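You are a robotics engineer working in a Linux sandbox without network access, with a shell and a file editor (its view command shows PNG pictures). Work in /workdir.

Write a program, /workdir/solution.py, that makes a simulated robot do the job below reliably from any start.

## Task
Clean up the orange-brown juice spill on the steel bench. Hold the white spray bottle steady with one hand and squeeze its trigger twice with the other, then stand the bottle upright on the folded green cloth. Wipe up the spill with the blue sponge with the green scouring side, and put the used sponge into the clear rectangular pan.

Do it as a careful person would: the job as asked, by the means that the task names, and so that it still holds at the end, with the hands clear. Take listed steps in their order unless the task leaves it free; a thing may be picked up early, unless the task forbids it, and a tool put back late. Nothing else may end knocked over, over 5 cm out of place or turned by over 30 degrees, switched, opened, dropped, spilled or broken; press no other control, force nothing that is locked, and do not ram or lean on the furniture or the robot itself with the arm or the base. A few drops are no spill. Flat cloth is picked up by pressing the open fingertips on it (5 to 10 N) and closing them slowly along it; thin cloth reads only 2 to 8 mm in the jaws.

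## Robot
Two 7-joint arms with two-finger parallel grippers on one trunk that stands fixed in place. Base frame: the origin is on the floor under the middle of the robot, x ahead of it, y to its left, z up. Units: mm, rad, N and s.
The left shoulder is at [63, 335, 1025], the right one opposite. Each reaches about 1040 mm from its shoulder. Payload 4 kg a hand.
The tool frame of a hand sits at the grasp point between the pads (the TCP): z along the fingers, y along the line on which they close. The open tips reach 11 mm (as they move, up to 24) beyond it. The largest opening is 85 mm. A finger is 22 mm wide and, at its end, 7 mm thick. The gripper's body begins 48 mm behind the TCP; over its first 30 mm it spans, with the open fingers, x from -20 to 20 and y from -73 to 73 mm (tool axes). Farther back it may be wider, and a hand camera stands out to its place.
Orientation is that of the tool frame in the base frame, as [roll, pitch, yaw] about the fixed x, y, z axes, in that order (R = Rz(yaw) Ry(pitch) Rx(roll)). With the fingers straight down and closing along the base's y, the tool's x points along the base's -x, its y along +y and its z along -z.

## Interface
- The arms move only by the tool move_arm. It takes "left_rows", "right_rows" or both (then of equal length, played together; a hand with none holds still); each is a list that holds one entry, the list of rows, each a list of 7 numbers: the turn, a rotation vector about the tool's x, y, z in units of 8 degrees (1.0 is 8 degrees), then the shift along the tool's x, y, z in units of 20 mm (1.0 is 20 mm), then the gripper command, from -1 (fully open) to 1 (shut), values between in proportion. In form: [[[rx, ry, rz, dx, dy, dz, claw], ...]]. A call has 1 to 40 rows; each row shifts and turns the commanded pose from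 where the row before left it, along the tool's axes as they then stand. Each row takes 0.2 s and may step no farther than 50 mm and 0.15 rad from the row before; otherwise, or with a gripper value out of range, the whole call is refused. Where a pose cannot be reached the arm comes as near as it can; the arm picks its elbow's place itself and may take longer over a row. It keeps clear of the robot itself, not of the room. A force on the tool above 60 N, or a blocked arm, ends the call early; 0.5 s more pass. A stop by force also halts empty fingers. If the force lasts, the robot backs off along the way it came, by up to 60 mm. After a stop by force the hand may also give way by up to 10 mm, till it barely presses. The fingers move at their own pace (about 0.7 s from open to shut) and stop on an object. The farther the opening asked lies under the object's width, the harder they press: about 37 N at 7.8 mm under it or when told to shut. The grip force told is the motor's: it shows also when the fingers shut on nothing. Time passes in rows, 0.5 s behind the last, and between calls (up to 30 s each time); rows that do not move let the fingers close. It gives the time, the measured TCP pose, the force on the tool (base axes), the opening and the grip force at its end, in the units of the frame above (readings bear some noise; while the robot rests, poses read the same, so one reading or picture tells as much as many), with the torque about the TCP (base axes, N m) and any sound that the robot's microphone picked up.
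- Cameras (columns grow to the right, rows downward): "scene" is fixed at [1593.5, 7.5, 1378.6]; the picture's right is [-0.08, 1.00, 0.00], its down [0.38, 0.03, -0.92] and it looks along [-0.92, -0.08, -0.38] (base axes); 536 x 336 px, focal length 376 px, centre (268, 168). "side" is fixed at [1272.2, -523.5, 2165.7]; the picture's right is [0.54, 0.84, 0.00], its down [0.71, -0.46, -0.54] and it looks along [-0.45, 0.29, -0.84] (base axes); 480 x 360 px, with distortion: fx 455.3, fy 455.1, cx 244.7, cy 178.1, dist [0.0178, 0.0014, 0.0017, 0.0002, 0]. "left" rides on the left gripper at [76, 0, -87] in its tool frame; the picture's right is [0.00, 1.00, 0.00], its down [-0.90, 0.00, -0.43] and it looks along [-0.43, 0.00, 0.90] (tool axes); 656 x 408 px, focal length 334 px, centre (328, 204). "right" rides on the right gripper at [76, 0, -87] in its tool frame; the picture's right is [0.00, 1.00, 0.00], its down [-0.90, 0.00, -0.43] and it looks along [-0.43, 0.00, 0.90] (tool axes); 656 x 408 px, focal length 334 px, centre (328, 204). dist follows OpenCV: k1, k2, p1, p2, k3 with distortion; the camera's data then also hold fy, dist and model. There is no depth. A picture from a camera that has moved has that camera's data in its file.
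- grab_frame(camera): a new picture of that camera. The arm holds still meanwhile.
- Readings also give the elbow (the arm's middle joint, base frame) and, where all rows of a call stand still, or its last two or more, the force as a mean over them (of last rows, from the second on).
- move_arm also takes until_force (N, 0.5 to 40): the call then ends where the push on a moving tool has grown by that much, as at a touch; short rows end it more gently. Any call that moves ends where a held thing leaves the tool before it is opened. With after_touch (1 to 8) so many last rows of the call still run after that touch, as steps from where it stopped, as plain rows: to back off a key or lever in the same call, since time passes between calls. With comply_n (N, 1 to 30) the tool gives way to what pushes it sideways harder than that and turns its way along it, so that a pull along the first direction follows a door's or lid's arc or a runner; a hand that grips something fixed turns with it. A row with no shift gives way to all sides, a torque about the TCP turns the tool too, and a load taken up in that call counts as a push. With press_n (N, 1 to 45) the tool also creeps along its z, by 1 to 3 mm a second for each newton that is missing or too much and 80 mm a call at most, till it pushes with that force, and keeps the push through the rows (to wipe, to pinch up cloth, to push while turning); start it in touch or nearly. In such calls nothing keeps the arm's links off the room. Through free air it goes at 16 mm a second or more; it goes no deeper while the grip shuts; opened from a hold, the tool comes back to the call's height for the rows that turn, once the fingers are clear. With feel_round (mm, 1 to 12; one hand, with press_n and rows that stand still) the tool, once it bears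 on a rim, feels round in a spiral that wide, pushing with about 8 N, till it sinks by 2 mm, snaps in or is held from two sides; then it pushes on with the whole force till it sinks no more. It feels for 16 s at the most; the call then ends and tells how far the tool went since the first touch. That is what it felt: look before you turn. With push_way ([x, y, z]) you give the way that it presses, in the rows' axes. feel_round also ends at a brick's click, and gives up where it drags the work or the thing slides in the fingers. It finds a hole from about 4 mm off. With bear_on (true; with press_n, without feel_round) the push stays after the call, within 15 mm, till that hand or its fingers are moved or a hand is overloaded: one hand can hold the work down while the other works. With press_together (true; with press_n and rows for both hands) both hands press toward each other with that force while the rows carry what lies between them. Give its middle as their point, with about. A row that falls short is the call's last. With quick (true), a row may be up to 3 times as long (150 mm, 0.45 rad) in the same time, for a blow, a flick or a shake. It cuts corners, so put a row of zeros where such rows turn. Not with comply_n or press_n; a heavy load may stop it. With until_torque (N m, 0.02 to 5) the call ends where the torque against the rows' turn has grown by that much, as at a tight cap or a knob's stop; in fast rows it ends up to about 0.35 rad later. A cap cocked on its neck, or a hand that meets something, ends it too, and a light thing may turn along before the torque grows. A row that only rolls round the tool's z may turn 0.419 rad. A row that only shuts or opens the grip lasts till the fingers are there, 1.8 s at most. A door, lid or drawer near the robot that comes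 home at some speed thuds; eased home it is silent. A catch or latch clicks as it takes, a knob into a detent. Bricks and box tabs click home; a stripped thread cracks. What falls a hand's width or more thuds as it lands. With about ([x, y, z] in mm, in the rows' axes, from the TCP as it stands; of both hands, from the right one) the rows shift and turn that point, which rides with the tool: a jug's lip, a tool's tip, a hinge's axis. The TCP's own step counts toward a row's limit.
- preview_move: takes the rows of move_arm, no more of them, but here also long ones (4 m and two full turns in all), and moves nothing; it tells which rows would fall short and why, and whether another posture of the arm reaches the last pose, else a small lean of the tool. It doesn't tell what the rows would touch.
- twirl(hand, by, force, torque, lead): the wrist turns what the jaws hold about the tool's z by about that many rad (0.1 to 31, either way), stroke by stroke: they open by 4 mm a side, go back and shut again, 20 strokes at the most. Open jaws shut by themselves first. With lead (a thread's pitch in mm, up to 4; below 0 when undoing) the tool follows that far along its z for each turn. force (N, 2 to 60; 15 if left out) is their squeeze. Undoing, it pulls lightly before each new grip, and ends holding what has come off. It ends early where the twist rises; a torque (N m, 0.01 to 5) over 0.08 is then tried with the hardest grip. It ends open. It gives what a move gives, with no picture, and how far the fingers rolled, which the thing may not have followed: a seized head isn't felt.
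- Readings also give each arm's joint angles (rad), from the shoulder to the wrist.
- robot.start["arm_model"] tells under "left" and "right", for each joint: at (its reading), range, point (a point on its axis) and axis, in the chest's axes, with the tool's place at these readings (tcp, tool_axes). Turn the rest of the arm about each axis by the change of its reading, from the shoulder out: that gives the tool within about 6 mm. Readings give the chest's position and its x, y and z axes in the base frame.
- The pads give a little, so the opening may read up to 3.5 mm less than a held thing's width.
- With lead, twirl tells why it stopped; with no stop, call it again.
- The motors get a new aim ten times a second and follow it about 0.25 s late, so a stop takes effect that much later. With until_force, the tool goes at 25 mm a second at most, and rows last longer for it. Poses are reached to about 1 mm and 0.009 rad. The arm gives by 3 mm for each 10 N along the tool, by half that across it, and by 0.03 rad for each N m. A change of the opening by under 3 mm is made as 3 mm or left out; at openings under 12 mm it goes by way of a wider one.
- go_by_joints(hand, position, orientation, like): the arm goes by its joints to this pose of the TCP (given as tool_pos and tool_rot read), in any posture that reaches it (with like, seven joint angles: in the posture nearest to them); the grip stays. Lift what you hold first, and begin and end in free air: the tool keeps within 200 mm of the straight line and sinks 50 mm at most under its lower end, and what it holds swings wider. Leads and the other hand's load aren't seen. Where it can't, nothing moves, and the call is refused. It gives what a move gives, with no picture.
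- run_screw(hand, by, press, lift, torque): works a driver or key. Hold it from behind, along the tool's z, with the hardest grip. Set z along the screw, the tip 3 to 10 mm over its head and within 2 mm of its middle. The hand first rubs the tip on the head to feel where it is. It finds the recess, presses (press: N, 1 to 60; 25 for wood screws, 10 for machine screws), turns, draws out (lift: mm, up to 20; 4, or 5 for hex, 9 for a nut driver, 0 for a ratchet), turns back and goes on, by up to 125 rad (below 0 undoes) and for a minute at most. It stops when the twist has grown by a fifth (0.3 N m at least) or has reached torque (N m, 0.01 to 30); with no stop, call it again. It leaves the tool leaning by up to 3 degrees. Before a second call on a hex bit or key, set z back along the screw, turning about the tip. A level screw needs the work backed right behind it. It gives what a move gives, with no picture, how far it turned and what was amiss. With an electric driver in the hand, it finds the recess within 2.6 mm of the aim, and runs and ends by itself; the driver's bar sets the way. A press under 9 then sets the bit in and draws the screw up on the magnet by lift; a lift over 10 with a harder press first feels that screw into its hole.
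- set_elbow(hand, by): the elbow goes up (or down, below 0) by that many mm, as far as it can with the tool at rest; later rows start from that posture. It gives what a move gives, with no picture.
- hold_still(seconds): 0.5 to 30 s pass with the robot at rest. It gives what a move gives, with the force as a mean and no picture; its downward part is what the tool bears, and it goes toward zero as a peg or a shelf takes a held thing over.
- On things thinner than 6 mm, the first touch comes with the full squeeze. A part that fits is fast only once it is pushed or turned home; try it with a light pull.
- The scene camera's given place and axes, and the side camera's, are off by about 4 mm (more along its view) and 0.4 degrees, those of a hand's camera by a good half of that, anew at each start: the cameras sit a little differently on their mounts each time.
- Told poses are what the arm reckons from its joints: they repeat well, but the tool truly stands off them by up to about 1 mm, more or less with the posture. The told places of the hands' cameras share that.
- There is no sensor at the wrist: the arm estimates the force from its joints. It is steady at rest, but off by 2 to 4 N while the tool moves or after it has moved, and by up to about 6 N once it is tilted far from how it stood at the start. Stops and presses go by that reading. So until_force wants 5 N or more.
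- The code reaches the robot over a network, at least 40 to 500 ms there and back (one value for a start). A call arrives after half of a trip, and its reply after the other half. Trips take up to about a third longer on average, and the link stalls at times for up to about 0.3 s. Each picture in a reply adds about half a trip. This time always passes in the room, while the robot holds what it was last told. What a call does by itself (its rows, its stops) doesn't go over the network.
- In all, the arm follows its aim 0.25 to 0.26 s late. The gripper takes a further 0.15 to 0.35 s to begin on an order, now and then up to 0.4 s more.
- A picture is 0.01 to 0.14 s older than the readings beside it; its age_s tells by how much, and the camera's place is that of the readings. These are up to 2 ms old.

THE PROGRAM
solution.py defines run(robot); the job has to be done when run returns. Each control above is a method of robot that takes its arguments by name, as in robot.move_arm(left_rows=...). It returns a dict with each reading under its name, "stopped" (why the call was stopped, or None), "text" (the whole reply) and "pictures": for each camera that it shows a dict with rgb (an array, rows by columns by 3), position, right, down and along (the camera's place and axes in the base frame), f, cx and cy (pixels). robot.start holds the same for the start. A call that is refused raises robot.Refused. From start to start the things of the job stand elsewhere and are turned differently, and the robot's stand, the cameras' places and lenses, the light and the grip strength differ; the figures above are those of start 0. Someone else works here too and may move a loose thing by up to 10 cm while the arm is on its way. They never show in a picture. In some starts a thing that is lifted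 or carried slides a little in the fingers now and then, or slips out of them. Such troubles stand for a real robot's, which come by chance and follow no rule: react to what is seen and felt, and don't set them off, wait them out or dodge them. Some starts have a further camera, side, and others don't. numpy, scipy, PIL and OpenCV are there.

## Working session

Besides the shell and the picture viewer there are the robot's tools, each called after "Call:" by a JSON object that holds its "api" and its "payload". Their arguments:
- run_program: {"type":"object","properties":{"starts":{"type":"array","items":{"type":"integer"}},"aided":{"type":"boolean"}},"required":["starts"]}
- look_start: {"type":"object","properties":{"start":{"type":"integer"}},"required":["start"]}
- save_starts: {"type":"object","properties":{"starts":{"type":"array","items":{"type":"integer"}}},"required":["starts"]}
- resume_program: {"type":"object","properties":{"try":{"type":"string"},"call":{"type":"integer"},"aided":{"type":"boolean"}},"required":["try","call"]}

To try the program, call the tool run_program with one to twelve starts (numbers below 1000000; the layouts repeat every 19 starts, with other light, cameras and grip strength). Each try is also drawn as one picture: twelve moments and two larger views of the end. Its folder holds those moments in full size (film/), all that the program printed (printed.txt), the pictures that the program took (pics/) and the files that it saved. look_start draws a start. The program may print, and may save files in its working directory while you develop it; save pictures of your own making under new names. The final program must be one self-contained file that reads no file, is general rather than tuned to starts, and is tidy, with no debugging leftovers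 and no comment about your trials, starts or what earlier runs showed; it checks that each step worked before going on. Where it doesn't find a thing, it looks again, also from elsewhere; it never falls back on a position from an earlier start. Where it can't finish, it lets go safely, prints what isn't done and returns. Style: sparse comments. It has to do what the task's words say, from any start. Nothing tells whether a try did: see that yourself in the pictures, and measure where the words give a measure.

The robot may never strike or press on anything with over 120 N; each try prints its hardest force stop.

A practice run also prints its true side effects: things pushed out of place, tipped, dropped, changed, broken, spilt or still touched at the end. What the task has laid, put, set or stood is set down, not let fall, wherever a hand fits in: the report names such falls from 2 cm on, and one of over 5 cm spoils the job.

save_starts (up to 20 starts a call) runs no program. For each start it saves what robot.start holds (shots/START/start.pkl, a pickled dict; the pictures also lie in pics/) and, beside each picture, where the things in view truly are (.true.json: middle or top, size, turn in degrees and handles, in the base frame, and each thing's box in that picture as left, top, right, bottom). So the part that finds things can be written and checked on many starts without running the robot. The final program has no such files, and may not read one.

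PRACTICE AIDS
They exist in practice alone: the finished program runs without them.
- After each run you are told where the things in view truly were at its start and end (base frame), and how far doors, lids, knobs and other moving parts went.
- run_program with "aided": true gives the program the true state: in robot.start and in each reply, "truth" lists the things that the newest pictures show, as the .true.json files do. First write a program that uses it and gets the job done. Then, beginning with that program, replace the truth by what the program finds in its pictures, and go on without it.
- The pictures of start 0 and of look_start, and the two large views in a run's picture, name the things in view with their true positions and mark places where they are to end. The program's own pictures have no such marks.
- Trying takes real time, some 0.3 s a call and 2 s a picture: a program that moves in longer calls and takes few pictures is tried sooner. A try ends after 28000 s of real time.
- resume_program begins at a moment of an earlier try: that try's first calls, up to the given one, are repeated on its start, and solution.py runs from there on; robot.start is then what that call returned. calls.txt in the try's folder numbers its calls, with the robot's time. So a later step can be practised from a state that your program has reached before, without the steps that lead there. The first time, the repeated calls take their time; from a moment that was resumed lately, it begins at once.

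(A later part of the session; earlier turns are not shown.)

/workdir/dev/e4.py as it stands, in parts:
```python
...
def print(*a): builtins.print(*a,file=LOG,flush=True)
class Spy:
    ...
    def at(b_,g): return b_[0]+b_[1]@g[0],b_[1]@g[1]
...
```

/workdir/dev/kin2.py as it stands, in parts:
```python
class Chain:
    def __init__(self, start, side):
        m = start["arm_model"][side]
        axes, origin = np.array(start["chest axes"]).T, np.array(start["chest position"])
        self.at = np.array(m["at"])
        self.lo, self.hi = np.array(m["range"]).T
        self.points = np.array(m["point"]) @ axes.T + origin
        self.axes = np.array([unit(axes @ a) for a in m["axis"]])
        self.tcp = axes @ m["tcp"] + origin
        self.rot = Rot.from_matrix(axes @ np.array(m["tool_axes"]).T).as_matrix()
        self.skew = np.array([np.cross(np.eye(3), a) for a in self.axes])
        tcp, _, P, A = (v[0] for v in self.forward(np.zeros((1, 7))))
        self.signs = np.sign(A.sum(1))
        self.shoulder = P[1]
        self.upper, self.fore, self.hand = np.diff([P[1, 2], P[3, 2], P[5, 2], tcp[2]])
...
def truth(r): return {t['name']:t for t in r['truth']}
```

```bash
cd /workdir; for s in 0 3 9 11; do echo == $s; grep -E '##|REF|STOP' runs/005_start$s/log.txt | cut -c1-220| sed 's/; the commanded.*//;s/stopped in row/row/' | grep -v '^STOP'; done; echo == 13; sed -e 's/ el\[.*\]//' -e 's/ j\[.*\]//' runs/005_start13/log.txt | tail -22 | cut -c1-190; grep -E '^t' runs/005_start3/log.txt | head -9 | sed -e 's/err.* j/ j/' | cut -c1-120
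```

```text
== 0
   ## 55.0 move_arm  | spray bottle [618.  17. 980.] rel [52.  0. -1.] yaw 74.0 tilt 0 [] None
   ## 58.5 move_arm  | spray bottle [737. 146. 956.] rel [52. -0. -0.] yaw 99.0 tilt 45 | sponge [667. 198. 816.] rel [-73.  61.  89.] yaw None tilt None [] None
   ## 71.0 move_arm  | spray bottle [713. 415. 981.] rel [51.  0. -0.] yaw 140.0 tilt 1 | sponge [680. 191. 816.] rel [-77. 193. 158.] yaw None tilt None [] None
   ## 72.4 move_arm  | spray bottle [714. 415. 979.] rel [52.  0. -0.] yaw 140.0 tilt 0 [] None
   ## 74.8 move_arm  | spray bottle [714. 415. 955.] rel [51.  0.  0.] yaw 139.0 tilt 0 [] row 9 (left hand): the force on the tool changed by as much as was asked
== 3
   ## 60.9 move_arm  | spray bottle [649. 229. 979.] rel [51.  1.  0.] yaw -174.0 tilt 0 [] None
   ## 68.0 move_arm  | spray bottle [736. 143. 954.] rel [52.  0.  0.] yaw 100.0 tilt 45 [] None
   ## 81.2 move_arm  | spray bottle [674. 432. 980.] rel [53. -0.  1.] yaw 140.0 tilt 1 [] None
   ## 83.1 move_arm  | spray bottle [673. 433. 981.] rel [52.  0.  1.] yaw 140.0 tilt 0 [] None
   ## 85.8 move_arm  | spray bottle [673. 431. 955.] rel [52.  0.  1.] yaw 139.0 tilt 0 [] row 9 (left hand): the force on the tool changed by as much as was asked
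== 9
   ## 63.6 move_arm  | spray bottle [591. 174. 979.] rel [52. -0.  1.] yaw -157.0 tilt 1 [] None
   ## 69.9 move_arm  | spray bottle [737. 143. 952.] rel [52. -1.  2.] yaw 101.0 tilt 46 [] None
   ## 83.1 move_arm  | spray bottle [659. 539. 979.] rel [51. -0.  2.] yaw 141.0 tilt 1 [] None
   ## 86.6 move_arm  | spray bottle [658. 539. 955.] rel [51. -0.  2.] yaw 141.0 tilt 0 [] row 9 (left hand): the force on the tool changed by as much as was asked
== 11
   ## 65.2 move_arm  | spray bottle [624. 105. 980.] rel [52.  0.  0.] yaw 123.0 tilt 0 [] None
   ## 69.2 move_arm  | spray bottle [736. 145. 953.] rel [51.  0.  1.] yaw 101.0 tilt 45 [] None
   ## 83.3 move_arm  | spray bottle [669. 571. 980.] rel [52.  0.  1.] yaw 140.0 tilt 0 [] None
   ## 85.2 move_arm  | spray bottle [669. 569. 979.] rel [51.  0.  2.] yaw 140.0 tilt 0 [] None
   ## 87.9 move_arm  | spray bottle [669. 571. 955.] rel [52.  1.  1.] yaw 140.0 tilt 0 [] row 9 (left hand): the force on the tool changed by as much as was asked
== 13
posture [ 0.17  0.43 -0.    1.49 -0.42  0.84  0.88] end [ 0.21  0.56  0.58  1.45 -0.48  0.91  0.48] slack 0.4 err 0.0038 elz 1334.0 jump 0.1
t110.7 right [ 625.7 -131.6 1032.1] err [-0.3  0.4  0.1] 0.002 F[-0.1, -0.9, 0.0] M[0.03, -0.1, -0.05] w85.3 g0.1 
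t113.3 right [ 625.9 -133.   912. ] err [-0.1 -1.   0. ] 0.001 F[-0.8, -0.1, 1.1] M[0.01, 0.0, -0.07] w85.3 g0.1 
t115.4 right [ 626.1 -131.6  911.7] err [ 0.1  0.4 -0.3] 0.001 F[-0.1, 0.7, 0.9] M[-0.07, 0.02, -0.07] w85.3 g0.0 
t117.6 right [ 626.2 -131.2  832. ] err [0.2 0.8 0. ] 0.002 F[1.3, 2.0, -0.9] M[-0.13, 0.06, -0.02] w85.3 g0.0 
t119.4 right [ 626.4 -131.8  835.3]  F[0.2, 0.2, 3.9] M[-0.04, 0.05, -0.05] w42.5 g7.5 
   ## 121.7 move_arm  | sponge [ 627. -130.  856.] rel [-10.  -0.  21.] yaw None tilt None [] None
t121.7 right [ 625.5 -131.8  879.1] err [-0.5  0.2 -2.9] 0.001 F[1.3, 1.1, -1.5] M[-0.07, 0.0, -0.16] w40.3 g5.9 
   ## 125.0 move_arm  | sponge [ 722. -170.  856.] rel [-10.   0.  21.] yaw None tilt None [] None
t125.0 right [ 720.2 -169.9  879.4] err [ 0.2  0.1 -0.6] 0.004 F[0.4, 0.2, -1.0] M[0.07, -0.12, 0.05] w40.3 g5.7 
   ## 128.2 move_arm  | sponge [ 721. -170.  957.] rel [-11.  -0.  22.] yaw None tilt None [] None
t128.2 right [ 719.3 -170.4  981.2] err [-0.7 -0.4  1.2] 0.002 F[0.8, 0.4, -2.2] M[0.09, -0.04, -0.01] w40.3 g5.0 
   ## 133.3 move_arm  | sponge [ 660. -397.  955.] rel [-10.   1.  22.] yaw None tilt None [] None
t133.3 right [ 661.9 -396.5  978.8] err [-1.1  0.5 -1.2] 0.009 F[0.6, 0.8, -1.5] M[-0.15, -0.01, -0.08] w40.3 g5.8 
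t135.3 right [ 663.4 -396.9  979.9] err [ 0.4  0.1 -0.1] 0.005 F[0.3, 0.0, -1.3] M[0.03, -0.06, -0.04] w40.3 g5.4 
   ## 141.9 move_arm  | sponge [ 662. -398.  828.] rel [-10.   0.  21.] yaw None tilt None | returns pan [ 661. -394.  850.] rel [-3. -4.  0.] yaw 26.0 tilt 0 [] stopped in row 28 (right han
STOP stopped in row 28 (right hand): the force on the tool changed by as much as was asked; the commanded pose now lies on the row's line, as far along as the tool got
t141.9 right [ 664.1 -398.   851.3] err [ 1.1 -1.  21.3] 0.003 F[1.1, 0.2, -0.5] M[-0.05, -0.05, 0.02] w40.3 g5.9 
   ## 147.9 move_arm  | sponge [ 661. -398.  834.] rel [-9. -0. 16.] yaw None tilt None | returns pan [ 660. -391.  850.] rel [-5. -7.  0.] yaw 26.0 tilt 0 [] None
t147.9 right [ 664.3 -398.3  851.7]  F[0.3, -0.5, -0.5] M[-0.03, -0.11, 0.03] w60.1 g0.1 
   ## 149.8 move_arm  | sponge [ 659. -396.  962.] rel [-9.  0. 15.] yaw None tilt None | returns pan [ 659. -389.  978.] rel [-4. -7.  0.] yaw 26.0 tilt 0 [] None
t149.8 right [ 662.2 -395.6  979.5] err [-0.8  1.4 -0.5] 0.003 F[1.7, 0.7, -3.6] M[-0.18, 0.02, -0.08] w60.1 g0.1 
t1.9 right [ 400.1 -300.7 1199.2]  j[-0.04  0.09 -0.13  1.28  0.01  1.78  3.05] el[95.2, -336.8, 1444.0] 
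t3.7 right [ 399.9 -300.1 1199.9]  F[0.4, 2.8, -0.1] M[-0.49, -0.05, -0.19] w0.0 g28.2 j[-0.04  0.09 -0.14  1.28  0.01  
t5.5 left [ 445.9  311.3 1132.9]  F[1.2, 0.4, -0.1] M[0.02, 0.17, 0.08] w0.0 g18.7 j[ 1.03  0.41  1.52  1.42 -0.42  1.69
t16.6 right [ 480.2 -230.6 1250.2]  j[-0.03 -0.31 -0.35  1.85  0.3   0.69 -0.5 ] el[-70.1, -332.0, 1425.0] 
t22.5 left [ 479.6  230.  1249.4]  j[ 1.09 -0.33  0.35  1.87  0.88  0.94 -1.02] el[3.1, 452.3, 1424.1] 
t26.1 left [ 650.9  280.1 1200.9]  j[ 0.58  0.45  0.92  1.   -0.44  1.41  0.18] el[220.9, 233.0, 1401.1] 
t28.0 right [ 650.1 -280.6 1201.2]  j[-0.01  0.39 -0.2   0.97  0.14  1.36 -0.16] el[218.0, -337.0, 1415.1] 
t32.2 right [ 479.5 -229.8 1198.4]  j[-0.53 -0.04 -0.04  2.08 -1.35  1.24  1.97] el[42.0, -326.2, 1445.0] 
t33.5 left [ 600.1  330.5 1199.7]  j[ 0.63  0.29  0.94  1.22 -0.35  1.32  0.25] el[166.2, 262.0, 1426.1] 
```

```bash
cd /workdir; mkdir -p src; cat > src/a_geom.py <<'E'
"""Spray the spill, stand the bottle on the cloth, wipe up, and put the sponge into the pan.

Lengths are in mm and angles in degrees (joint angles in rad); poses are 4 x 4 matrices in the base frame.
"""
import itertools
import math
from collections import namedtuple

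import cv2
import numpy as np
from scipy import ndimage
from scipy.spatial.transform import Rotation

BENCH = 800.0
UP = np.array([0.0, 0.0, 1.0])


# ---------------------------------------------------------------- geometry

def unit(v):
    return np.asarray(v, float) / np.linalg.norm(v)


def wrap(angle):
    return (angle + 180) % 360 - 180


def shift(x, y, z):
    T = np.eye(4)
    T[:3, 3] = x, y, z
    return T


def turn(axis, angle):
    T = np.eye(4)
    i, j = (axis + 1) % 3, (axis + 2) % 3
    T[i, i] = T[j, j] = math.cos(math.radians(angle))
    T[j, i] = math.sin(math.radians(angle))
    T[i, j] = -T[j, i]
    return T


def roll(angle):
    return turn(0, angle)


def pitch(angle):
    return turn(1, angle)


def yaw(angle):
    return turn(2, angle)


def tool(x, y, z, heading, dip):
    """The tool pointing along a heading, dipped below the level, with its camera on top."""
    return shift(x, y, z) @ yaw(heading) @ pitch(dip + 90) @ yaw(180)


def raised(T, by):
    return shift(0, 0, by) @ T


def backed(T, by):
    return T @ shift(0, 0, -by)


def apply(T, points):
    return np.asarray(points, float) @ T[:3, :3].T + T[:3, 3]


def bearing(v):
    return math.degrees(math.atan2(v[1], v[0]))


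def turn_between(A, B):
    return Rotation.from_matrix(A[:3, :3].T @ B[:3, :3]).as_rotvec()


def gap(A, B):
    """Distance and angle between two poses."""
    return np.linalg.norm(A[:3, 3] - B[:3, 3]), math.degrees(np.linalg.norm(turn_between(A, B)))


def in_steps(way, step, angle):
    """The poses after way[0] along straight lines through the way."""
    poses = []
    for A, B in zip(way, way[1:]):
        distance, turned = gap(A, B)
        n = max(1, math.ceil(max(distance / step, turned / angle)))
        rotvec = turn_between(A, B)
        for t in np.arange(1, n + 1) / n:
            T = shift(*(A[:3, 3] + t * (B[:3, 3] - A[:3, 3])))
            T[:3, :3] = A[:3, :3] @ cv2.Rodrigues(t * rotvec)[0]
            poses.append(T)
    return poses


def rounded_distance(x, y, half_x, half_y, radius):
    """Signed distance to a rectangle with round corners."""
    a, b = np.abs(x) - half_x + radius, np.abs(y) - half_y + radius
    return np.hypot(np.maximum(a, 0), np.maximum(b, 0)) + np.minimum(np.maximum(a, b), 0) - radius


def ramp(value, low, high):
    return np.clip((value - low) / (high - low), 0, 1)

E
cat > src/b_vision.py <<'E'

# ---------------------------------------------------------------- the things

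# Each thing's frame lies in the middle of its underside; the bottle's x points along its nozzle.
SPONGE = (45, 30, 32)           # half length, half width, height
CLOTH = (82, 82, 20)
PAN = (88, 81, 100)
PAN_MOUTH, PAN_FLOOR = (74, 67), (61, 54)
NOZZLE = np.array([58, 0, 261])
COLLAR = np.array([0, 0, 217])
WHITE, GREEN, LABEL, PRINT = 1, 2, 3, 4


def bottle_mesh():
    """The bottle as quadrangles, wound counter-clockwise from outside, and their colours."""
    faces, colours = [], []

    def loft(rings, colour, n=20):
        angles = np.linspace(0, 2 * math.pi, n + 1)
        rows = [np.column_stack([a * np.cos(angles), b * np.sin(angles), np.full(n + 1, z)]) for z, a, b in rings]
        for low, high in zip(rows, rows[1:]):
            for i in range(n):
                faces.append([low[i], low[i + 1], high[i + 1], high[i]])
                colours.append(colour(np.mean(faces[-1], 0)) if callable(colour) else colour)

    def block(outline, half, colour):
        near, far = ([(x, y, z) for x, z in outline] for y in (-half, half))
        faces.extend([near, far[::-1]] + [[near[i], near[i - 1], far[i - 1], far[i]] for i in range(4)])
        colours.extend([colour] * 6)

    def label(p):
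        if abs(p[0]) > 50 or not 12 < p[2] < 88:
            return WHITE
        return LABEL if p[1] > 0 or p[2] > 80 else PRINT

    loft([(z, 54, 29) for z in (0, 12, 80, 88, 106)], label, 16)
    loft([(106, 54, 29), (180, 14, 14), (208, 14, 14)], WHITE, 12)
    loft([(208, 14, 14), (208, 16.3, 16.3), (226, 16.3, 16.3), (226, 10.5, 10.5), (240, 10.5, 10.5)], GREEN, 10)
    block([(11, 240), (45, 250), (44, 270), (11, 269)], 13, WHITE)
    block([(-18, 239), (11, 240), (11, 269), (-18, 268)], 13, WHITE)
    block([(-40, 227), (-18, 239), (-18, 268), (-32, 264)], 13, WHITE)
    block([(45, 253), (58, 253), (58, 269), (45, 269)], 8, GREEN)
    block([(39, 220), (46, 220), (40, 247), (32, 245)], 7, GREEN)
    block([(39, 201), (44, 201), (46, 220), (39, 220)], 7, GREEN)
    return np.array(faces, float), np.array(colours)


BOTTLE_FACES, BOTTLE_COLOURS = bottle_mesh()
BOTTLE_MIDDLES = BOTTLE_FACES.mean(1)
BOTTLE_NORMALS = np.cross(BOTTLE_FACES[:, 2] - BOTTLE_FACES[:, 0], BOTTLE_FACES[:, 3] - BOTTLE_FACES[:, 1])


def hand_balls(opening):
    """Balls (x, y, z, radius) in the tool frame that cover the hand, its camera and the wrist."""
    finger = [(0, opening / 2 + 4, 8, 10), (0, opening / 2 + 7, -12, 13), (0, opening / 2 + 15, -34, 18),
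              (0, opening / 5 + 36, -58, 19), (0, 49, -80, 20), (58, 25, -170, 24)]
    middle = [(0, 0, -75, 30), (76, 0, -87, 24), (48, 0, -100, 16), (0, 0, -105, 42), (0, 0, -135, 42)]
    wrist = [(0, 0, z, 47) for z in (-170, -215, -260, -310)]
    return np.array(finger + [(x, -y, z, r) for x, y, z, r in finger] + middle + wrist, float)


# ---------------------------------------------------------------- seeing

class View:
    """A hand camera's picture, with maps of how much each pixel looks like a colour."""

    def __init__(self, picture, hidden=()):
        self.origin = np.array(picture["position"], float)
        self.axes = np.array([picture["right"], picture["down"], picture["along"]], float)
        self.f = picture["f"]
        self.centre = np.array([picture["cx"], picture["cy"]]) - 0.5
        rgb = cv2.GaussianBlur(np.asarray(picture["rgb"], np.float32), (0, 0), 0.7)
        top, low = rgb.max(2), rgb.min(2)
        grey = (top - low < 0.25 * top) & (top > 70) & (top < 248)
        if grey.any():
            cast = np.median(rgb[grey] / rgb[grey].mean(1, keepdims=True), 0)
            rgb = rgb / (1 + (cast - 1) * (1 - ramp(low, 235, 252))[..., None])
        self.rgb = rgb
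        r, g, b = rgb.transpose(2, 0, 1)
        top, low = rgb.max(2), rgb.min(2)
        self.green = ramp((g - np.maximum(r, b)) / (g + 15), 0.1, 0.3)
        self.blue = ramp((b - r) / (b + 15), 0.25, 0.42) * (g > r + 0.15 * (b - r))
        self.plain = ramp((top - low) / (top + 15), 0.3, 0.16) * ramp(top, 45, 75)
        self.warmth = (r - b) / (r + 15)
        hue = (g - b) / np.maximum(r - b, 1)
        self.amber = ramp(hue, 0.22, 0.32) * ramp(hue, 0.8, 0.68) * ramp(r, 50, 70)
        self.juice = self.amber * ramp(self.warmth, 0.13, 0.24) * ramp(self.warmth, 0.62, 0.52)
        self.log_grey = np.log(rgb.mean(2) + 20)
        self.clear = np.ones(r.shape, np.float32)
        self.hide_dark(hidden)

    def project(self, points):
        local = (np.asarray(points, float) - self.origin) @ self.axes.T
        return self.f * local[..., :2] / np.maximum(local[..., 2:], 1) + self.centre

    def cover(self, balls):
        """The mask of pixels that the balls cover."""
        mask = np.zeros(self.clear.shape, np.uint8)
        directions = np.array([unit(d) for d in itertools.product((-1, 0, 1), repeat=3) if any(d)])
        for ball in balls:
            points = ball[:3] + 1.1 * ball[3] * directions
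            if ((points - self.origin) @ self.axes[2]).min() > 5:
                cv2.fillConvexPoly(mask, cv2.convexHull(self.project(points).astype(np.int32)), 1)
        return mask > 0

    def hide_dark(self, balls):
        """Marks the black fingers as telling nothing."""
        dark = self.cover(balls) & (self.rgb.max(2) < 110) & (self.green + self.blue < 0.3)
        self.clear[ndimage.binary_dilation(dark, iterations=2)] = 0

    def sample(self, image, points):
        uv = self.project(points).astype(np.float32)
        return cv2.remap(image, uv[..., 0], uv[..., 1], cv2.INTER_LINEAR)


class Grid:
    """A level patch of points for drawing pictures to scale."""

    def __init__(self, x_range, y_range, z, step):
        self.step = step
        x, y = np.meshgrid(np.arange(*x_range, step), np.arange(*y_range, step), indexing="ij")
        self.points = np.stack([x, y, np.full(x.shape, z)], -1)

    @classmethod
    def over(cls, near, z, step, reach=200):
        if near is None:
            return cls((400, 1150), (-900, 900), z, step)
        return cls((near[0] - reach, near[0] + reach), (near[1] - reach, near[1] + reach), z, step)

    def fuse(self, views, colour):
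        """The mean of a colour map over the views that show each point, and their number."""
        seen = sum(v.sample(v.clear, self.points) for v in views)
        total = sum(v.sample((colour(v) * v.clear).astype(np.float32), self.points) for v in views)
        return total / np.maximum(seen, 1e-3), seen

    def match(self, maps, kernels, size, angles):
        """The score and pose where the kernels (a function of x and y) fit the maps best."""
        offsets = np.arange(-(size // self.step), size // self.step + 1) * self.step
        x, y = np.meshgrid(offsets, offsets, indexing="ij")
        best = (-np.inf, None)
        for angle in angles:
            c, s = math.cos(math.radians(angle)), math.sin(math.radians(angle))
            score = sum(cv2.filter2D(m.astype(np.float32), -1, k.astype(np.float32), borderType=cv2.BORDER_CONSTANT)
                        for m, k in zip(maps, kernels(c * x + s * y, c * y - s * x)))
            peak = np.unravel_index(score.argmax(), score.shape)
            if score[peak] > best[0]:
                best = (float(score[peak]), shift(*self.points[peak][:2], BENCH) @ yaw(angle))
        return best


def coarse_to_fine(match, near, height, size):
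    """Runs match(grid, angles) over the bench or around a place, then finely around its result."""
    _, pose = match(Grid.over(near, BENCH + height, 3, size + 130), np.arange(0, 180, 6))
    return match(Grid.over(pose[:2, 3], BENCH + height, 1, size + 15), bearing(pose[:3, 0]) + np.arange(-6, 6.1, 1.5))


def find_slab(views, shape, colour, near=None):
    """A flat oblong of one colour with another colour round it: the score (1 at best) and the pose."""
    half_x, half_y, height = shape
    size = int(math.hypot(half_x, half_y)) + 12

    def kernels(x, y):
        d = rounded_distance(x, y, half_x, half_y, 6)
        inside = ramp(d, 1, -1) * (1 + 2 * (d > -10))
        around = ramp(d, -1, 1) * (d < 10)
        return [inside / inside.sum() - around / around.sum()]

    def match(grid, angles):
        mean, seen = grid.fuse(views, colour)
        return grid.match([(mean - 0.5) * np.minimum(seen, 1)], kernels, size, angles)

    return coarse_to_fine(match, near, height - 2, size)


def find_pan(views, near=None):
    """The pan by the faint edges of its rim: the score and the pose."""
    def edge_field(image, soft):
        a, b = np.gradient(image)
        strength = a * a + b * b + soft * soft
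        return np.array([(a * a - b * b) / strength, 2 * a * b / strength])

    def kernels(x, y):
        step = math.hypot(x[1, 0] - x[0, 0], y[1, 0] - y[0, 0])
        total = 0
        for d in (rounded_distance(x, y, *PAN[:2], 35), rounded_distance(x, y, *PAN_MOUTH, 24)):
            band = np.exp(-0.5 * (d / max(1.3, 0.8 * step)) ** 2)
            total = total + edge_field(d, 1e-3) * band / band.sum() / 2
        return total

    def match(grid, angles):
        fine = Grid(grid.points[[0, -1], 0, 0] + (0, grid.step), grid.points[0, [0, -1], 1] + (0, grid.step),
                    BENCH + PAN[2], 1)
        field, seen = 0, 0
        for v in views:
            clear = cv2.erode(v.sample(v.clear, fine.points), np.ones((5, 5)))
            plain = cv2.erode(v.sample(v.plain, fine.points), np.ones((5, 5)))
            grey = cv2.GaussianBlur(v.sample(v.log_grey, fine.points), (0, 0), 0.8)
            field, seen = field + edge_field(grey, 0.006) * clear * plain, seen + clear
        field = field / np.maximum(seen, min(len(views), 1.5))
        n, (rows, columns) = grid.step, grid.points.shape[:2]
        return grid.match([cv2.blur(f, (n, n))[::n, ::n][:rows, :columns] for f in field], kernels, 112, angles)

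    return coarse_to_fine(match, near, PAN[2], 112)


def find_spill(views):
    """The points (x, y) of the flat orange-brown patch that lies by itself on the bare bench, or None."""
    grid = Grid.over(None, BENCH + 1, 2)
    juice, seen = grid.fuse(views, lambda v: v.juice)
    plain, _ = grid.fuse(views, lambda v: v.plain)
    mask = ndimage.binary_fill_holes(ndimage.binary_closing((juice > 0.4) & (seen > 0.9), iterations=2))
    labels, count = ndimage.label(ndimage.binary_opening(mask, iterations=2))
    best = (0.6, None)
    for k in range(1, count + 1):
        patch = labels == k
        area = patch.sum() * grid.step ** 2
        if 1000 < area < 25000:
            away = ndimage.distance_transform_edt(~patch) * grid.step
            score = plain[(away > 8) & (away < 24)].mean() ** 2 * juice[patch].mean() ** 0.5 * min(1, area / 2500)
            if score > best[0]:
                best = (score, grid.points[patch][:, :2])
    return best[1]


def find_traces(views, spill):
    """The points (x, y) on and near the spill that are warmer in colour than the steel around them."""
    grid = Grid.over(spill.mean(0), BENCH + 1, 1, int(np.ptp(spill, axis=0).max() / 2) + 55)
    wet = np.zeros(grid.points.shape[:2], bool)
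    wet[tuple(np.round(spill - grid.points[0, 0, :2]).astype(int).T)] = True
    region = ndimage.distance_transform_edt(~wet) < 45
    votes, seen = 0, 0
    for v in views:
        clear = v.sample(v.clear, grid.points) > 0.99
        warmth = cv2.GaussianBlur(v.sample(v.warmth, grid.points), (0, 0), 1)
        steel = np.median(warmth[clear]) if clear.any() else 0
        votes = votes + clear * (warmth > steel + 0.075) * (warmth < 0.6) * (v.sample(v.amber, grid.points) > 0.3)
        seen = seen + clear
    traces = ndimage.binary_opening(region & (votes > 0) & (2 * votes >= seen), np.ones((2, 2)))
    return grid.points[traces][:, :2], (seen[wet] > 0).mean()


class BottleFit:
    """Compares drawings of the bottle near a pose with the pictures."""

    def __init__(self, views, near, scale=1.0):
        self.crops = []
        for v in views:
            depth = (apply(near, [0, 0, 170]) - v.origin) @ v.axes[2]
            if depth < 40:
                continue
            zoom, margin = scale * depth / v.f, 60 * v.f / depth
            uv = v.project(apply(near, BOTTLE_MIDDLES))
            low = np.maximum(uv.min(0) - margin, 0)
            high = np.minimum(uv.max(0) + margin, v.clear.shape[::-1])
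            if (high - low).min() * zoom < 8:
                continue
            to_crop = np.array([[zoom, 0, -zoom * low[0]], [0, zoom, -zoom * low[1]]])
            size = tuple(int(n) for n in (high - low) * zoom)
            green, plain, clear = (cv2.warpAffine(m, to_crop, size) for m in (v.green, v.plain, v.clear))
            none = np.zeros_like(green)
            gain = np.array([none, 0.25 * plain - 0.23 - 0.6 * green, 2 * green - 1, 0.5 * green - 0.2, 0.02 * plain])
            most = np.array([none, none + 0.02, none + 1, none + 0.22, none + 0.02])
            self.crops.append((v, low, zoom, (gain * clear).reshape(5, -1), (most * clear).reshape(5, -1), size))
        self.scale = scale

    def drawings(self, pose):
        for v, low, zoom, gain, most, size in self.crops:
            rays = BOTTLE_MIDDLES - apply(np.linalg.inv(pose), v.origin)
            facing = np.flatnonzero((rays * BOTTLE_NORMALS).sum(1) < 0)
            order = facing[np.argsort(-(rays[facing] ** 2).sum(1))]
            corners = np.clip((v.project(apply(pose, BOTTLE_FACES[order])) - low) * zoom, -2000, 2000)
            canvas = np.zeros(size[::-1], np.uint8)
            for quad, colour in zip((corners * 16).astype(np.int32), BOTTLE_COLOURS[order]):
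                cv2.fillConvexPoly(canvas, quad, int(colour), cv2.LINE_8, 4)
            pixels = np.flatnonzero(canvas)
            yield canvas.ravel()[pixels], pixels, gain, most

    def score(self, pose):
        return sum(gain[colours, pixels].sum() for colours, pixels, gain, _ in self.drawings(pose))

    def quality(self, pose):
        """The score as a share of the most that the views could give."""
        most = sum(most[colours, pixels].sum() for colours, pixels, _, most in self.drawings(pose))
        return self.score(pose) / max(most, 500 * self.scale ** 2)

    def refine(self, pose, moves, steps):
        best = self.score(pose)
        for step in steps:
            for _ in range(8):
                before = best
                for move, sign in itertools.product(moves, (1, -1)):
                    trial = move(pose, sign * step)
                    score = self.score(trial)
                    if score > best:
                        best, pose = score, trial
                if best == before:
                    break
        return pose


def about_collar(motion):
    return lambda T, d: T @ shift(*COLLAR) @ motion(d) @ shift(*-COLLAR)


ON_BENCH = [lambda T, d: shift(d, 0, 0) @ T, lambda T, d: shift(0, d, 0) @ T,
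            lambda T, d: shift(*apply(T, COLLAR)) @ yaw(d * (1 if T[2, 2] > 0.5 else 0.4)) @ shift(*-apply(T, COLLAR)) @ T]
IN_HAND = [lambda T, d: T @ shift(d, 0, 0), lambda T, d: T @ shift(0, 0, d),
           about_collar(lambda d: pitch(d / 2)), about_collar(yaw)]


def refit_bottle(views, pose, moves, steps=(4, 2, 1, 0.5)):
    fit = BottleFit(views, pose)
    pose = fit.refine(pose, moves, steps)
    return fit.quality(pose), pose


def find_bottle(views, rests, near=None):
    """Tries each way of resting at the places where the views agree on something green at the collar's height."""
    found = []
    for rest in rests:
        collar = apply(rest, COLLAR)
        grid = Grid.over(near, collar[2], 4, 260)
        green, seen = grid.fuse(views, lambda v: cv2.dilate(v.green, np.ones((5, 5))))
        hint = green * np.minimum(seen, 3) ** 0.5
        hint = ndimage.gaussian_filter(hint, 1.5) - ndimage.gaussian_filter(hint, 9)
        peaks = np.argwhere((hint == ndimage.maximum_filter(hint, 7)) & (hint > 0.05))
        for i, j in sorted(peaks, key=lambda p: -hint[tuple(p)])[:8]:
            poses = [shift(*grid.points[i, j]) @ yaw(a) @ shift(*-collar) @ rest for a in range(0, 360, 20)]
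            fits = [BottleFit(views, p, 0.4) for p in (poses[:1] if rest[2, 2] > 0.5 else poses)]
            found += [(fit.score(p), p) for fit, p in zip(itertools.cycle(fits), poses)]
    best = (-np.inf, None)
    for _, pose in sorted(found, key=lambda f: -f[0])[:10]:
        fit = BottleFit(views, pose, 0.4)
        pose = fit.refine(pose, ON_BENCH, (12, 6, 3))
        if fit.score(pose) > best[0]:
            best = (fit.score(pose), pose)
    return (0, None) if best[1] is None else refit_bottle(views, best[1], ON_BENCH)

E
cat > dev/vt.py <<'E'
import pickle,glob,sys,time
exec(open('src/a_geom.py').read()+open('src/b_vision.py').read())
np.set_printoptions(precision=1,suppress=True,linewidth=200)
def tpose(read,h):
    T=shift(*read[h+'_tool_pos']); T[:3,:3]=Rotation.from_euler('xyz',read[h+'_tool_rot']).as_matrix(); return T
def load(f):
    d=pickle.load(open(f,'rb')); balls=[]
    for h in('left','right'):
        b=hand_balls(d['read'][h+'_gripper_width']); b[:,:3]=apply(tpose(d['read'],h),b[:,:3]); b[:,3]+=4; balls.append(b)
    v=View(d['pic'],np.vstack(balls)); v.truth={t['name']:t for t in d['truth']}; v.raw=d['pic']['rgb']; return v
def tb(t): return shift(t['centre'][0],t['centre'][1],t['foot_top_z'][0])@yaw(t['yaw']+180)@shift(-1.5,0,0)
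def tsp(t):
    C=np.array(t['corners'])[:,:2]; e=max([C[1]-C[0],C[2]-C[1]],key=np.linalg.norm); return shift(*t['centre'][:2],800)@yaw(bearing(e))
def tq(t): return shift(*t['centre'][:2],800)@yaw(t['yaw'])
def err(r,T,per=360):
    if r[1] is None: return 'none'
    return f"q{r[0]:.2f} d{(r[1]-T)[:2,3]} a{(bearing(r[1][:3,0])-bearing(T[:3,0])+per/2)%per-per/2:.1f}"
def overlay(v,T):
    im=v.raw[:,:,::-1].copy(); im[v.clear==0]//=2; im[v.clear==0,2]+=60
    rays=BOTTLE_MIDDLES-apply(np.linalg.inv(T),v.origin); f=(rays*BOTTLE_NORMALS).sum(1)<0
    for q,c in zip(v.project(apply(T,BOTTLE_FACES[f])),BOTTLE_COLOURS[f]):
        cv2.polylines(im,[(np.clip(q,-2000,2000)*16).astype(np.int32)],True,{1:(255,128,0),2:(0,0,255),3:(255,0,255),4:(0,200,255)}[c],1,cv2.LINE_AA,4)
    return im
if __name__=='__main__':
  for d in sorted(glob.glob('runs/005*')):
    fs=sorted(glob.glob(d+'/snap*.pkl')); V=[load(f) for f in fs[:4]]; T={}
    for v in V: T.update(v.truth)
    t=time.time(); o=[d[9:]]
    o.append('B '+err(find_bottle(V,[shift(0,0,BENCH)]),tb(T['spray bottle']))); t1=time.time()-t
    o.append('S '+err(find_slab(V,SPONGE,lambda v:v.green),tsp(T['sponge']),180))
    o.append('C '+err(find_slab(V,CLOTH,lambda v:v.green),tq(T['folded cleaning cloth']),90))
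    o.append('P '+err(find_pan(V),tq(T['returns pan']),180))
    s=find_spill(V); o.append('none' if s is None else f'spill {s.mean(0)} {np.ptp(s,axis=0)}')
    print(' | '.join(o),f'{t1:.1f}s {time.time()-t:.1f}s')
E
python3 dev/vt.py; python3 - <<'E'
__name__='x'; exec(open('dev/vt.py').read())
ims=[]
for f in ['002_start1/snap_08_left','002_start1/snap_09_left','005_start9/snap_00_left','005_start9/snap_05_left','005_start9/snap_06_right','005_start3/snap_08_right']:
    v=load('runs/'+f+'.pkl'); ims.append(overlay(v,tb(v.truth['spray bottle'])))
cv2.imwrite('dev/m1.png',np.vstack([np.hstack(ims[:3]),np.hstack(ims[3:])]))
E
```

```text
start0 | B q0.39 d[-0.4 -0.9] a1.0 | S q0.72 d[-1. -2.] a-0.7 | C q0.75 d[-4. -9.] a1.5 | P q0.58 d[1. 4.] a-1.5 | spill [1070.7  500.6] [108. 134.] 0.6s 2.7s
start11 | B q0.30 d[-2.2  3.7] a2.0 | S q0.62 d[1. 1.] a0.1 | C q0.78 d[-1. -9.] a0.5 | P q0.56 d[-2.  0.] a-1.0 | spill [ 688.2 -169.6] [76. 90.] 0.6s 2.7s
start13 | B q0.28 d[-2.6 -3. ] a-1.0 | S q0.55 d[-2. -2.] a3.3 | C q0.77 d[-5. -4.] a0.0 | P q0.62 d[-4.  3.] a0.5 | spill [ 738.2 -222.8] [82. 88.] 0.5s 2.5s
start18 | B q0.47 d[0.  3.6] a1.0 | S q0.67 d[-1.  1.] a0.2 | C q0.72 d[-4. -8.] a-0.5 | P q0.58 d[1. 1.] a0.5 | spill [ 738.6 -220.4] [80. 92.] 0.6s 2.6s
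start3 | B q0.05 d[-199.5  185.7] a-114.0 | S q0.72 d[-1.  2.] a0.6 | C q0.72 d[-6. -6.] a-1.5 | P q0.47 d[-3.  2.] a1.0 | spill [ 738.  -117.2] [74. 90.] 0.5s 2.5s
start7 | B q0.40 d[ 2.6 -2.4] a-0.0 | S q0.70 d[ 0. -6.] a0.5 | C q0.71 d[ 1. -9.] a4.0 | P q0.59 d[-3.  0.] a0.0 | spill [ 740.3 -177.6] [80. 92.] 0.5s 2.6s
start8 | B q0.33 d[-5.  -0.2] a0.5 | S q0.71 d[-1.  0.] a0.9 | C q0.69 d[-7. -5.] a1.0 | P q0.64 d[-1. -3.] a0.0 | spill [ 687.8 -221.2] [74. 90.] 0.5s 2.5s
start9 | B q-0.25 d[  1.9 110.5] a-2.0 | S q0.76 d[1. 2.] a-1.1 | C q0.74 d[ 2. -5.] a-2.0 | P q0.61 d[1. 0.] a0.0 | spill [ 689.5 -168.1] [74. 86.] 0.6s 2.6s
```

View /workdir/dev/m1.png

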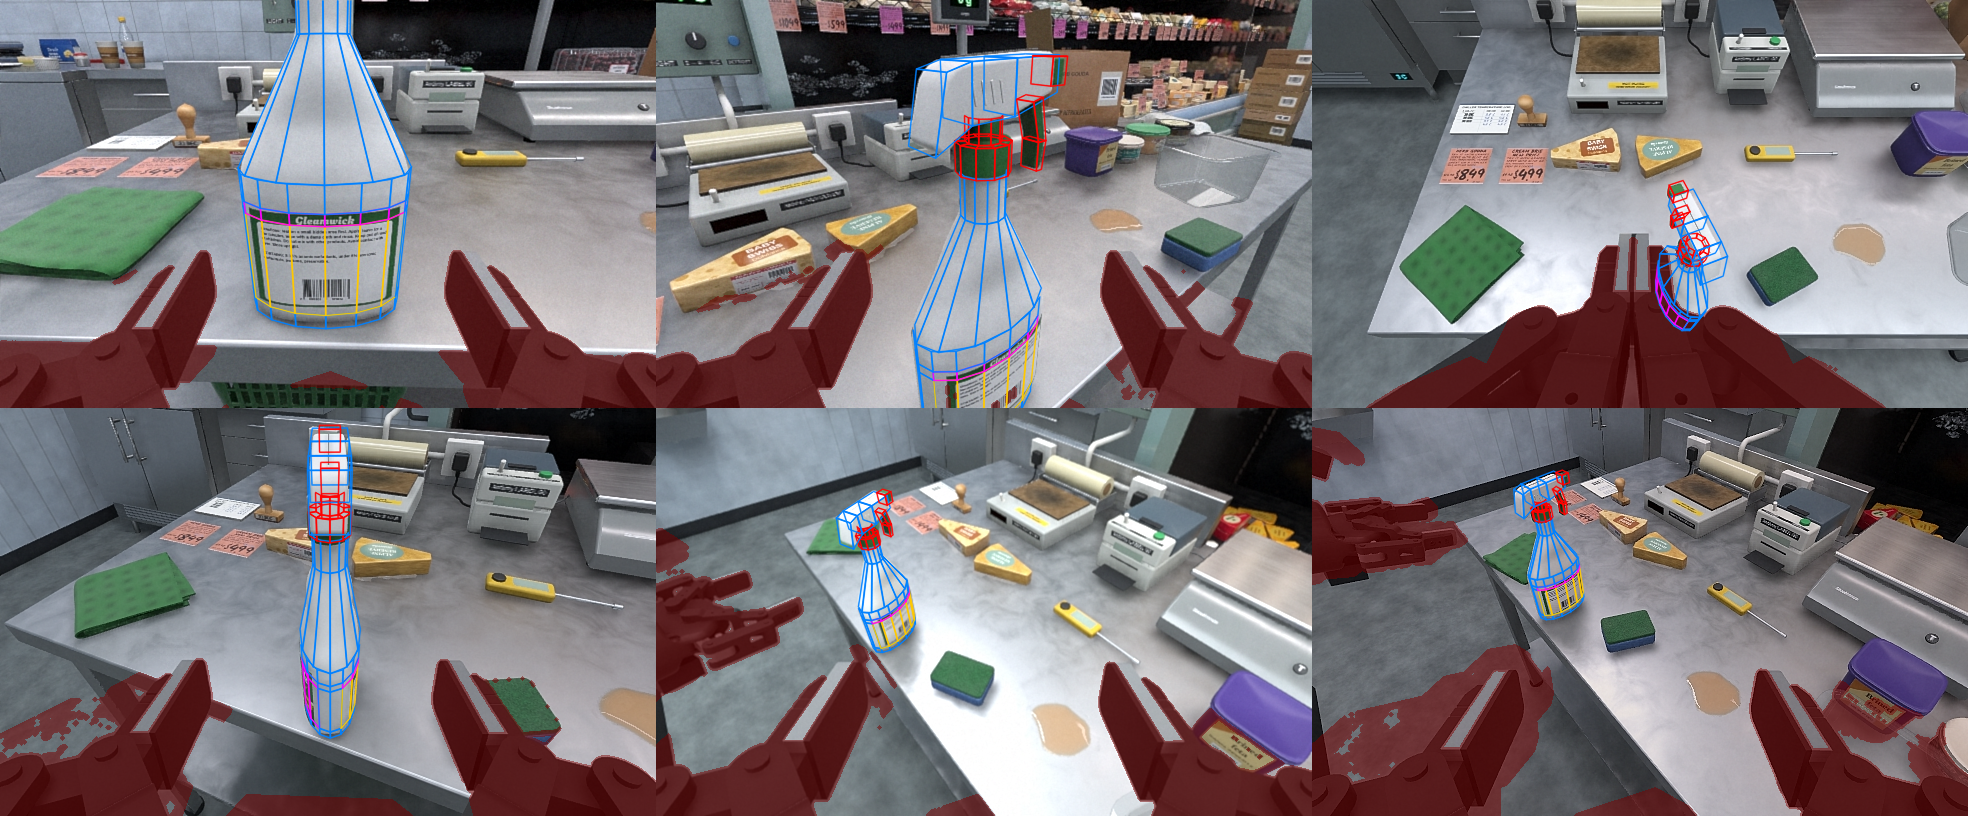

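```bash
cd /workdir; python3 - <<'E'
import pickle,numpy as np
# triangulate the robot's post from two scene pictures
def ray(s,u,v):
    p=pickle.load(open(f'shots/{s}/start.pkl','rb'))['pictures']['scene']; k=536/656
    d=p['along']+p['right']*(u*k-p['cx'])/p['f']+p['down']*(v*k-p['cy'])/p['f']; return p['position'],d
(a,da),(b,db)=ray(0,368,100),ray(3,135,150)
t=np.linalg.solve(np.array([da[:2],-db[:2]]).T,(b-a)[:2]); print(a+da*t[0],b+db*t[1])
E
cat > src/c_arm.py <<'E'

# ---------------------------------------------------------------- the arms

Box = namedtuple("Box", "pose low high")
Plan = namedtuple("Plan", "cost way joints note")
ROOM = [Box(np.eye(4), (480, -2000, 0), (2000, 2000, BENCH)), Box(np.eye(4), (-150, -500, 0), (200, 500, 760)),
        Box(np.eye(4), (-10, -30, 0), (70, 30, 2000))]


class Trouble(Exception):
    """A step did not work."""


def box_of(pose, shape):
    return Box(pose, (-shape[0], -shape[1], 0), shape)


def boxes_of_bottle(pose):
    return [Box(pose, (-54, -29, 0), (54, 29, 125)), Box(pose, (-42, -22, 125), (58, 22, 271))]


def clearance(points, radii, boxes, balls=()):
    """The least gap between the obstacles and balls at points[..., n, 3]."""
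    least = np.full(points.shape[:-1], np.inf)
    for box in boxes:
        local = apply(np.linalg.inv(box.pose), points)
        out = np.maximum(box.low - local, local - box.high)
        least = np.minimum(least, np.linalg.norm(np.maximum(out, 0), axis=-1) + np.minimum(out.max(-1), 0))
    for ball in balls:
        least = np.minimum(least, np.linalg.norm(points - ball[:3], axis=-1) - ball[3])
    return (least - radii).min(-1)


def zyz_angles(M):
    a, b, c = math.atan2(M[1, 2], M[0, 2]), math.acos(np.clip(M[2, 2], -1, 1)), math.atan2(M[2, 1], -M[2, 0])
    return (a, b, c), (a - math.copysign(math.pi, a), -b, c - math.copysign(math.pi, c))


class Chain:
    """An arm's kinematics, for many postures at once."""

    LINK_RADII = np.array([55, 55, 55, 55, 50, 50, 50])

    def __init__(self, start, side):
        model = start["arm_model"][side]
        axes, origin = np.array(start["chest axes"]).T, np.array(start["chest position"])
        self.at = np.array(model["at"])
        self.low, self.high = np.array(model["range"]).T
        self.points = np.array(model["point"]) @ axes.T + origin
        self.axes = np.array([unit(axes @ a) for a in model["axis"]])
        self.tcp = axes @ model["tcp"] + origin
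        self.rot = Rotation.from_matrix(axes @ np.array(model["tool_axes"]).T).as_matrix()
        self.skews = [np.cross(np.eye(3), a) for a in self.axes]
        tcp, _, P, A = (v[0] for v in self.forward(np.zeros((1, 7))))
        self.signs = np.sign(A.sum(1))
        self.shoulder = P[1]
        self.upper, self.fore, self.hand = np.diff([P[1, 2], P[3, 2], P[5, 2], tcp[2]])

    def forward(self, q):
        """The tool's place and axes, and each joint's point and axis."""
        R, t = np.tile(np.eye(3), (len(q), 1, 1)), np.zeros((len(q), 3))
        P, A = np.empty((len(q), 7, 3)), np.empty((len(q), 7, 3))
        for i, K in enumerate(self.skews):
            d = (q[:, i] - self.at[i])[:, None, None]
            P[:, i], A[:, i] = R @ self.points[i] + t, R @ self.axes[i]
            R = R @ (np.eye(3) + np.sin(d) * K + (1 - np.cos(d)) * (K @ K))
            t = P[:, i] - R @ self.points[i]
        return R @ self.tcp + t, R @ self.rot, P, A

    def links(self, q):
        """Points along the upper arm and the forearm."""
        P = self.forward(q)[2]
        return np.stack([P[:, i] + t * (P[:, i + 2] - P[:, i]) for i in (1, 3) for t in (0.25, 0.5, 0.75, 1)], 1)[:, :7]

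    def toward(self, q, T):
        """One least-motion step toward a pose, as the arm's own control takes it, and the error before it."""
        tcp, rot, P, A = self.forward(q)
        J = np.concatenate([np.cross(A, tcp[:, None] - P) / 1000, A], 2)
        E = T[:3, :3] @ rot.transpose(0, 2, 1)
        error = np.hstack([(T[:3, 3] - tcp) / 1000, (E[:, [2, 0, 1], [1, 2, 0]] - E[:, [1, 2, 0], [2, 0, 1]]) / 2])
        w = np.linalg.solve(J.transpose(0, 2, 1) @ J + 1e-5 * np.eye(6), error[..., None])
        return q + (J @ w)[..., 0], np.linalg.norm(error, axis=1)

    def stretch(self, T):
        """How far the wrist lies from the shoulder, as a share of the arm's length."""
        return np.linalg.norm(T[:3, 3] - self.hand * T[:3, 2] - self.shoulder) / (self.upper + self.fore)

    def slack(self, q):
        return np.minimum(q - self.low, self.high - q).min(-1)

    def postures(self, T):
        """Postures with the elbow up that reach a pose."""
        wrist = T[:3, 3] - self.hand * T[:3, 2] - self.shoulder
        d, v = np.linalg.norm(wrist), unit(wrist)
        along = (self.upper ** 2 - self.fore ** 2 + d * d) / (2 * d)
        high, across = unit(UP - v * v[2]), math.sqrt(max(self.upper ** 2 - along ** 2, 1))
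        found = []
        for swivel in np.radians(np.arange(-60, 61, 15)):
            elbow = v * along + across * (math.cos(swivel) * high + math.sin(swivel) * np.cross(v, high))
            u, f = unit(elbow), unit(wrist - elbow)
            n = unit(np.cross(u, f))
            upper, fore = (np.column_stack([np.cross(n, w), n, w]) for w in (u, f))
            for a, b in itertools.product(zyz_angles(upper), zyz_angles(fore.T @ T[:3, :3] @ np.diag([-1, -1, 1]))):
                found.append(np.array([*a, math.acos(u @ f), *b]) * self.signs)
        q = np.array(found)
        for _ in range(5):
            q, error = self.toward(q, T)
        return q[(error < 2e-3) & (self.slack(q) > 0.1)]

    def track(self, q, poses):
        """The joint paths on which the postures would follow the poses, and their worst errors."""
        path, worst = [q], np.zeros(len(q))
        for T in poses:
            q, error = self.toward(self.toward(q, T)[0], T)
            worst = np.maximum(worst, error)
            path.append(q)
        return np.stack(path, 1), worst


class Link:
    """The robot and its latest readings."""

    def __init__(self, robot):
        self.robot, self.readings = robot, robot.start

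    def call(self, name, **arguments):
        try:
            reply = getattr(self.robot, name)(**arguments)
        except self.robot.Refused as refusal:
            raise Trouble(f"{name} was refused: {refusal}") from refusal
        self.readings = {**self.readings, **reply}
        return reply


class Arm:
    def __init__(self, link, side):
        self.link, self.side, self.other = link, side, None
        self.chain = Chain(link.readings, side)
        self.out = 1 if side == "left" else -1
        self.claw = -1.0
        self.load = []          # balls that cover what the hand holds, in the tool frame

    def read(self, name):
        return self.link.readings[f"{self.side}_{name}"]

    @property
    def pose(self):
        T = shift(*self.read("tool_pos"))
        T[:3, :3] = Rotation.from_euler("xyz", self.read("tool_rot")).as_matrix()
        return T

    @property
    def joints(self):
        return np.array(self.read("joint angles"))

    @property
    def opening(self):
        return self.read("gripper_width")

    def balls(self):
        """Balls that cover the arm, its hand and its load as they stand."""
        hand = np.vstack([hand_balls(self.opening), *self.load])
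        links = np.column_stack([self.chain.links(self.joints[None])[0], Chain.LINK_RADII])
        return np.vstack([np.column_stack([apply(self.pose, hand[:, :3]), hand[:, 3]]), links])

    def play(self, rows, **options):
        """Runs rows; returns why they were stopped, or None."""
        for i in range(0, len(rows), 40):
            chunk = [[float(v) for v in row] for row in rows[i:i + 40]]
            stopped = self.link.call("move_arm", **{f"{self.side}_rows": [chunk]}, **options)["stopped"]
            if stopped:
                return stopped
        return None

    def follow(self, way, step=35, angle=6, **options):
        """Goes along straight lines through the way; returns why it was stopped, or None."""
        poses = [self.pose]
        poses += in_steps(poses + list(way), step, angle)
        rows = [[*np.degrees(turn_between(A, B)) / 8, *(np.linalg.inv(A) @ B)[:3, 3] / 20, self.claw]
                for A, B in zip(poses, poses[1:])]
        return self.play(rows, **options)

    def move(self, *way, **options):
        stopped = self.follow(way, **options)
        distance, angle = gap(self.pose, way[-1])
        if not stopped and (distance > 3 or angle > 2):
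            stopped = self.follow(way[-1:], **options)
            distance, angle = gap(self.pose, way[-1])
        if stopped or distance > 8 or angle > 4:
            raise Trouble(f"the {self.side} hand did not arrive: {stopped or 'it fell short'}")

    def grip(self, opening):
        """Sets the fingers; returns the reply."""
        self.claw = float(np.clip(1 - 2 * opening / 85, -1, 1))
        return self.link.call("move_arm", **{f"{self.side}_rows": [[[0, 0, 0, 0, 0, 0, self.claw]]]})

    def plan(self, choices, boxes, opening=None, here=False, neighbour=True):
        """The cheapest of the choices (cost, way, note) with a posture to begin it in, or None.

        With here, the way is joined from the present pose and posture.
        """
        hand = hand_balls(self.opening if opening is None else opening)
        others = self.other.balls() if neighbour else ()
        best = None
        for base, way, note in sorted(choices, key=lambda c: c[0]):
            if best and base >= best.cost:
                break
            if not all(0.36 < self.chain.stretch(T) < 0.994 for T in way):
                continue
            poses = [self.pose if here else way[0]]
            poses += in_steps(poses + list(way), 30, 5)
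            points = np.array([apply(T, hand[:, :3]) for T in poses[1:]])
            room = clearance(points, hand[:, 3], ROOM + boxes, others).min()
            q = self.joints[None] if here else self.chain.postures(way[0])
            if room < 0 or not len(q):
                continue
            path, error = self.chain.track(q, poses[1:])
            links = self.chain.links(path.reshape(-1, 7)).reshape(len(q), -1, 7, 3)
            link_room = clearance(links, Chain.LINK_RADII, ROOM + boxes, others).min(1)
            slack = self.chain.slack(path[:, 1:]).min(1)
            jerk = np.abs(np.diff(path, axis=1)).max((1, 2))
            elbow = links[:, :, 3]
            cost = (base + 2 * ramp(room, 20, 0) + 2 * ramp(link_room, 70, 0) + 4 * ramp(slack, 0.45, 0)
                    + 5 * np.maximum(jerk - 0.15, 0) + ramp(elbow[..., 2].min(1), 1200, 1000)
                    + ramp((self.out * elbow[..., 1]).min(1), 200, 0) + 0.08 * np.abs(q - self.joints).sum(1))
            cost[(error > 0.02) | (slack < 0.06) | (jerk > 0.5) | (link_room < 5)] = np.inf
            if cost.min() < (best.cost if best else np.inf):
                best = Plan(cost.min(), list(way), None if here else q[cost.argmin()], note)
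        return best

    def joint_room(self, postures, boxes):
        """The gap to the obstacles at each of the postures."""
        hand = np.vstack([hand_balls(self.opening), *self.load])
        tcp, rot = self.chain.forward(postures)[:2]
        points = np.hstack([hand[:, :3] @ rot.transpose(0, 2, 1) + tcp[:, None], self.chain.links(postures)])
        return clearance(points, np.r_[hand[:, 3], Chain.LINK_RADII], ROOM + boxes, self.other.balls())

    def joint_route(self, goal, boxes):
        """Postures that lead to the goal through free air; detours raise the upper arm and straighten the elbow."""
        start = self.joints
        wanted = min(45, self.joint_room(np.array([start, goal]), boxes).min() - 2)

        def lifted(q, by, open_by):
            return q - np.array([0, by * np.sign(math.cos(q[2])), 0, open_by, 0, 0, 0])

        routes = [[goal]]
        for by, open_by in ((0.15, 0), (0.3, 0), (0.15, 0.3), (0.5, 0), (0.4, 0.4), (0, -0.5), (0.5, -0.4)):
            routes += [[lifted((start + goal) / 2, by, open_by), goal],
                       [lifted(start, by, open_by), lifted(goal, by, open_by), goal]]
        best = (-np.inf, None)
        for route in routes:
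            if self.chain.slack(np.array(route)).min() > 0.05:
                path = np.vstack([np.linspace(a, b, 30) for a, b in zip([start] + route, route)])
                room = self.joint_room(path, boxes).min()
                if room >= wanted:
                    return route
                best = max(best, (room, route), key=lambda r: r[0])
        if best[0] < 10:
            raise Trouble(f"there is no free way for the {self.side} arm")
        return best[1]

    def hop(self, goal):
        """Goes to a posture, in pieces so short that the tool keeps near a straight line in each."""
        tcp, rot = self.chain.forward(np.linspace(self.joints, goal, 11))[:2]
        line = np.linspace(tcp[0], tcp[-1], 11)
        if np.linalg.norm(tcp - line, axis=1).max() > 110 or tcp[:, 2].min() < line[:, 2].min() - 30:
            self.hop((self.joints + goal) / 2)
            self.hop(goal)
            return
        stopped = self.link.call("go_by_joints", hand=self.side, position=tcp[-1].tolist(), like=goal.tolist(),
                                 orientation=Rotation.from_matrix(rot[-1]).as_euler("xyz").tolist())["stopped"]
        if stopped:
            raise Trouble(f"the {self.side} arm was stopped: {stopped}")

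    def begin(self, plan, boxes):
        """Goes to the plan's first pose, in its posture."""
        if plan.joints is None:
            self.move(plan.way[0])
        else:
            for q in self.joint_route(plan.joints, boxes):
                self.hop(q)

    def go(self, choices, boxes):
        """Goes through free air to the best of the poses (cost, pose)."""
        choices = [(cost, [T], None) for cost, T in choices]
        plan, straight = self.plan(choices, boxes), self.plan(choices, boxes, here=True)
        if straight and (not plan or straight.cost < plan.cost + 0.5):
            plan = straight
        if not plan:
            raise Trouble(f"the {self.side} hand cannot get where it should")
        self.begin(plan, boxes)

    def look(self):
        picture = self.link.call("grab_frame", camera=self.side)["pictures"][self.side]
        view = View(picture)
        view.hide_fingers(self.pose, self.opening)
        view.hide_dark(self.other.balls())
        return view

E
```

```text
[ -53.41119434    9.27055644 1102.23402864] [-53.41119434   9.27055644 936.28846576]
```

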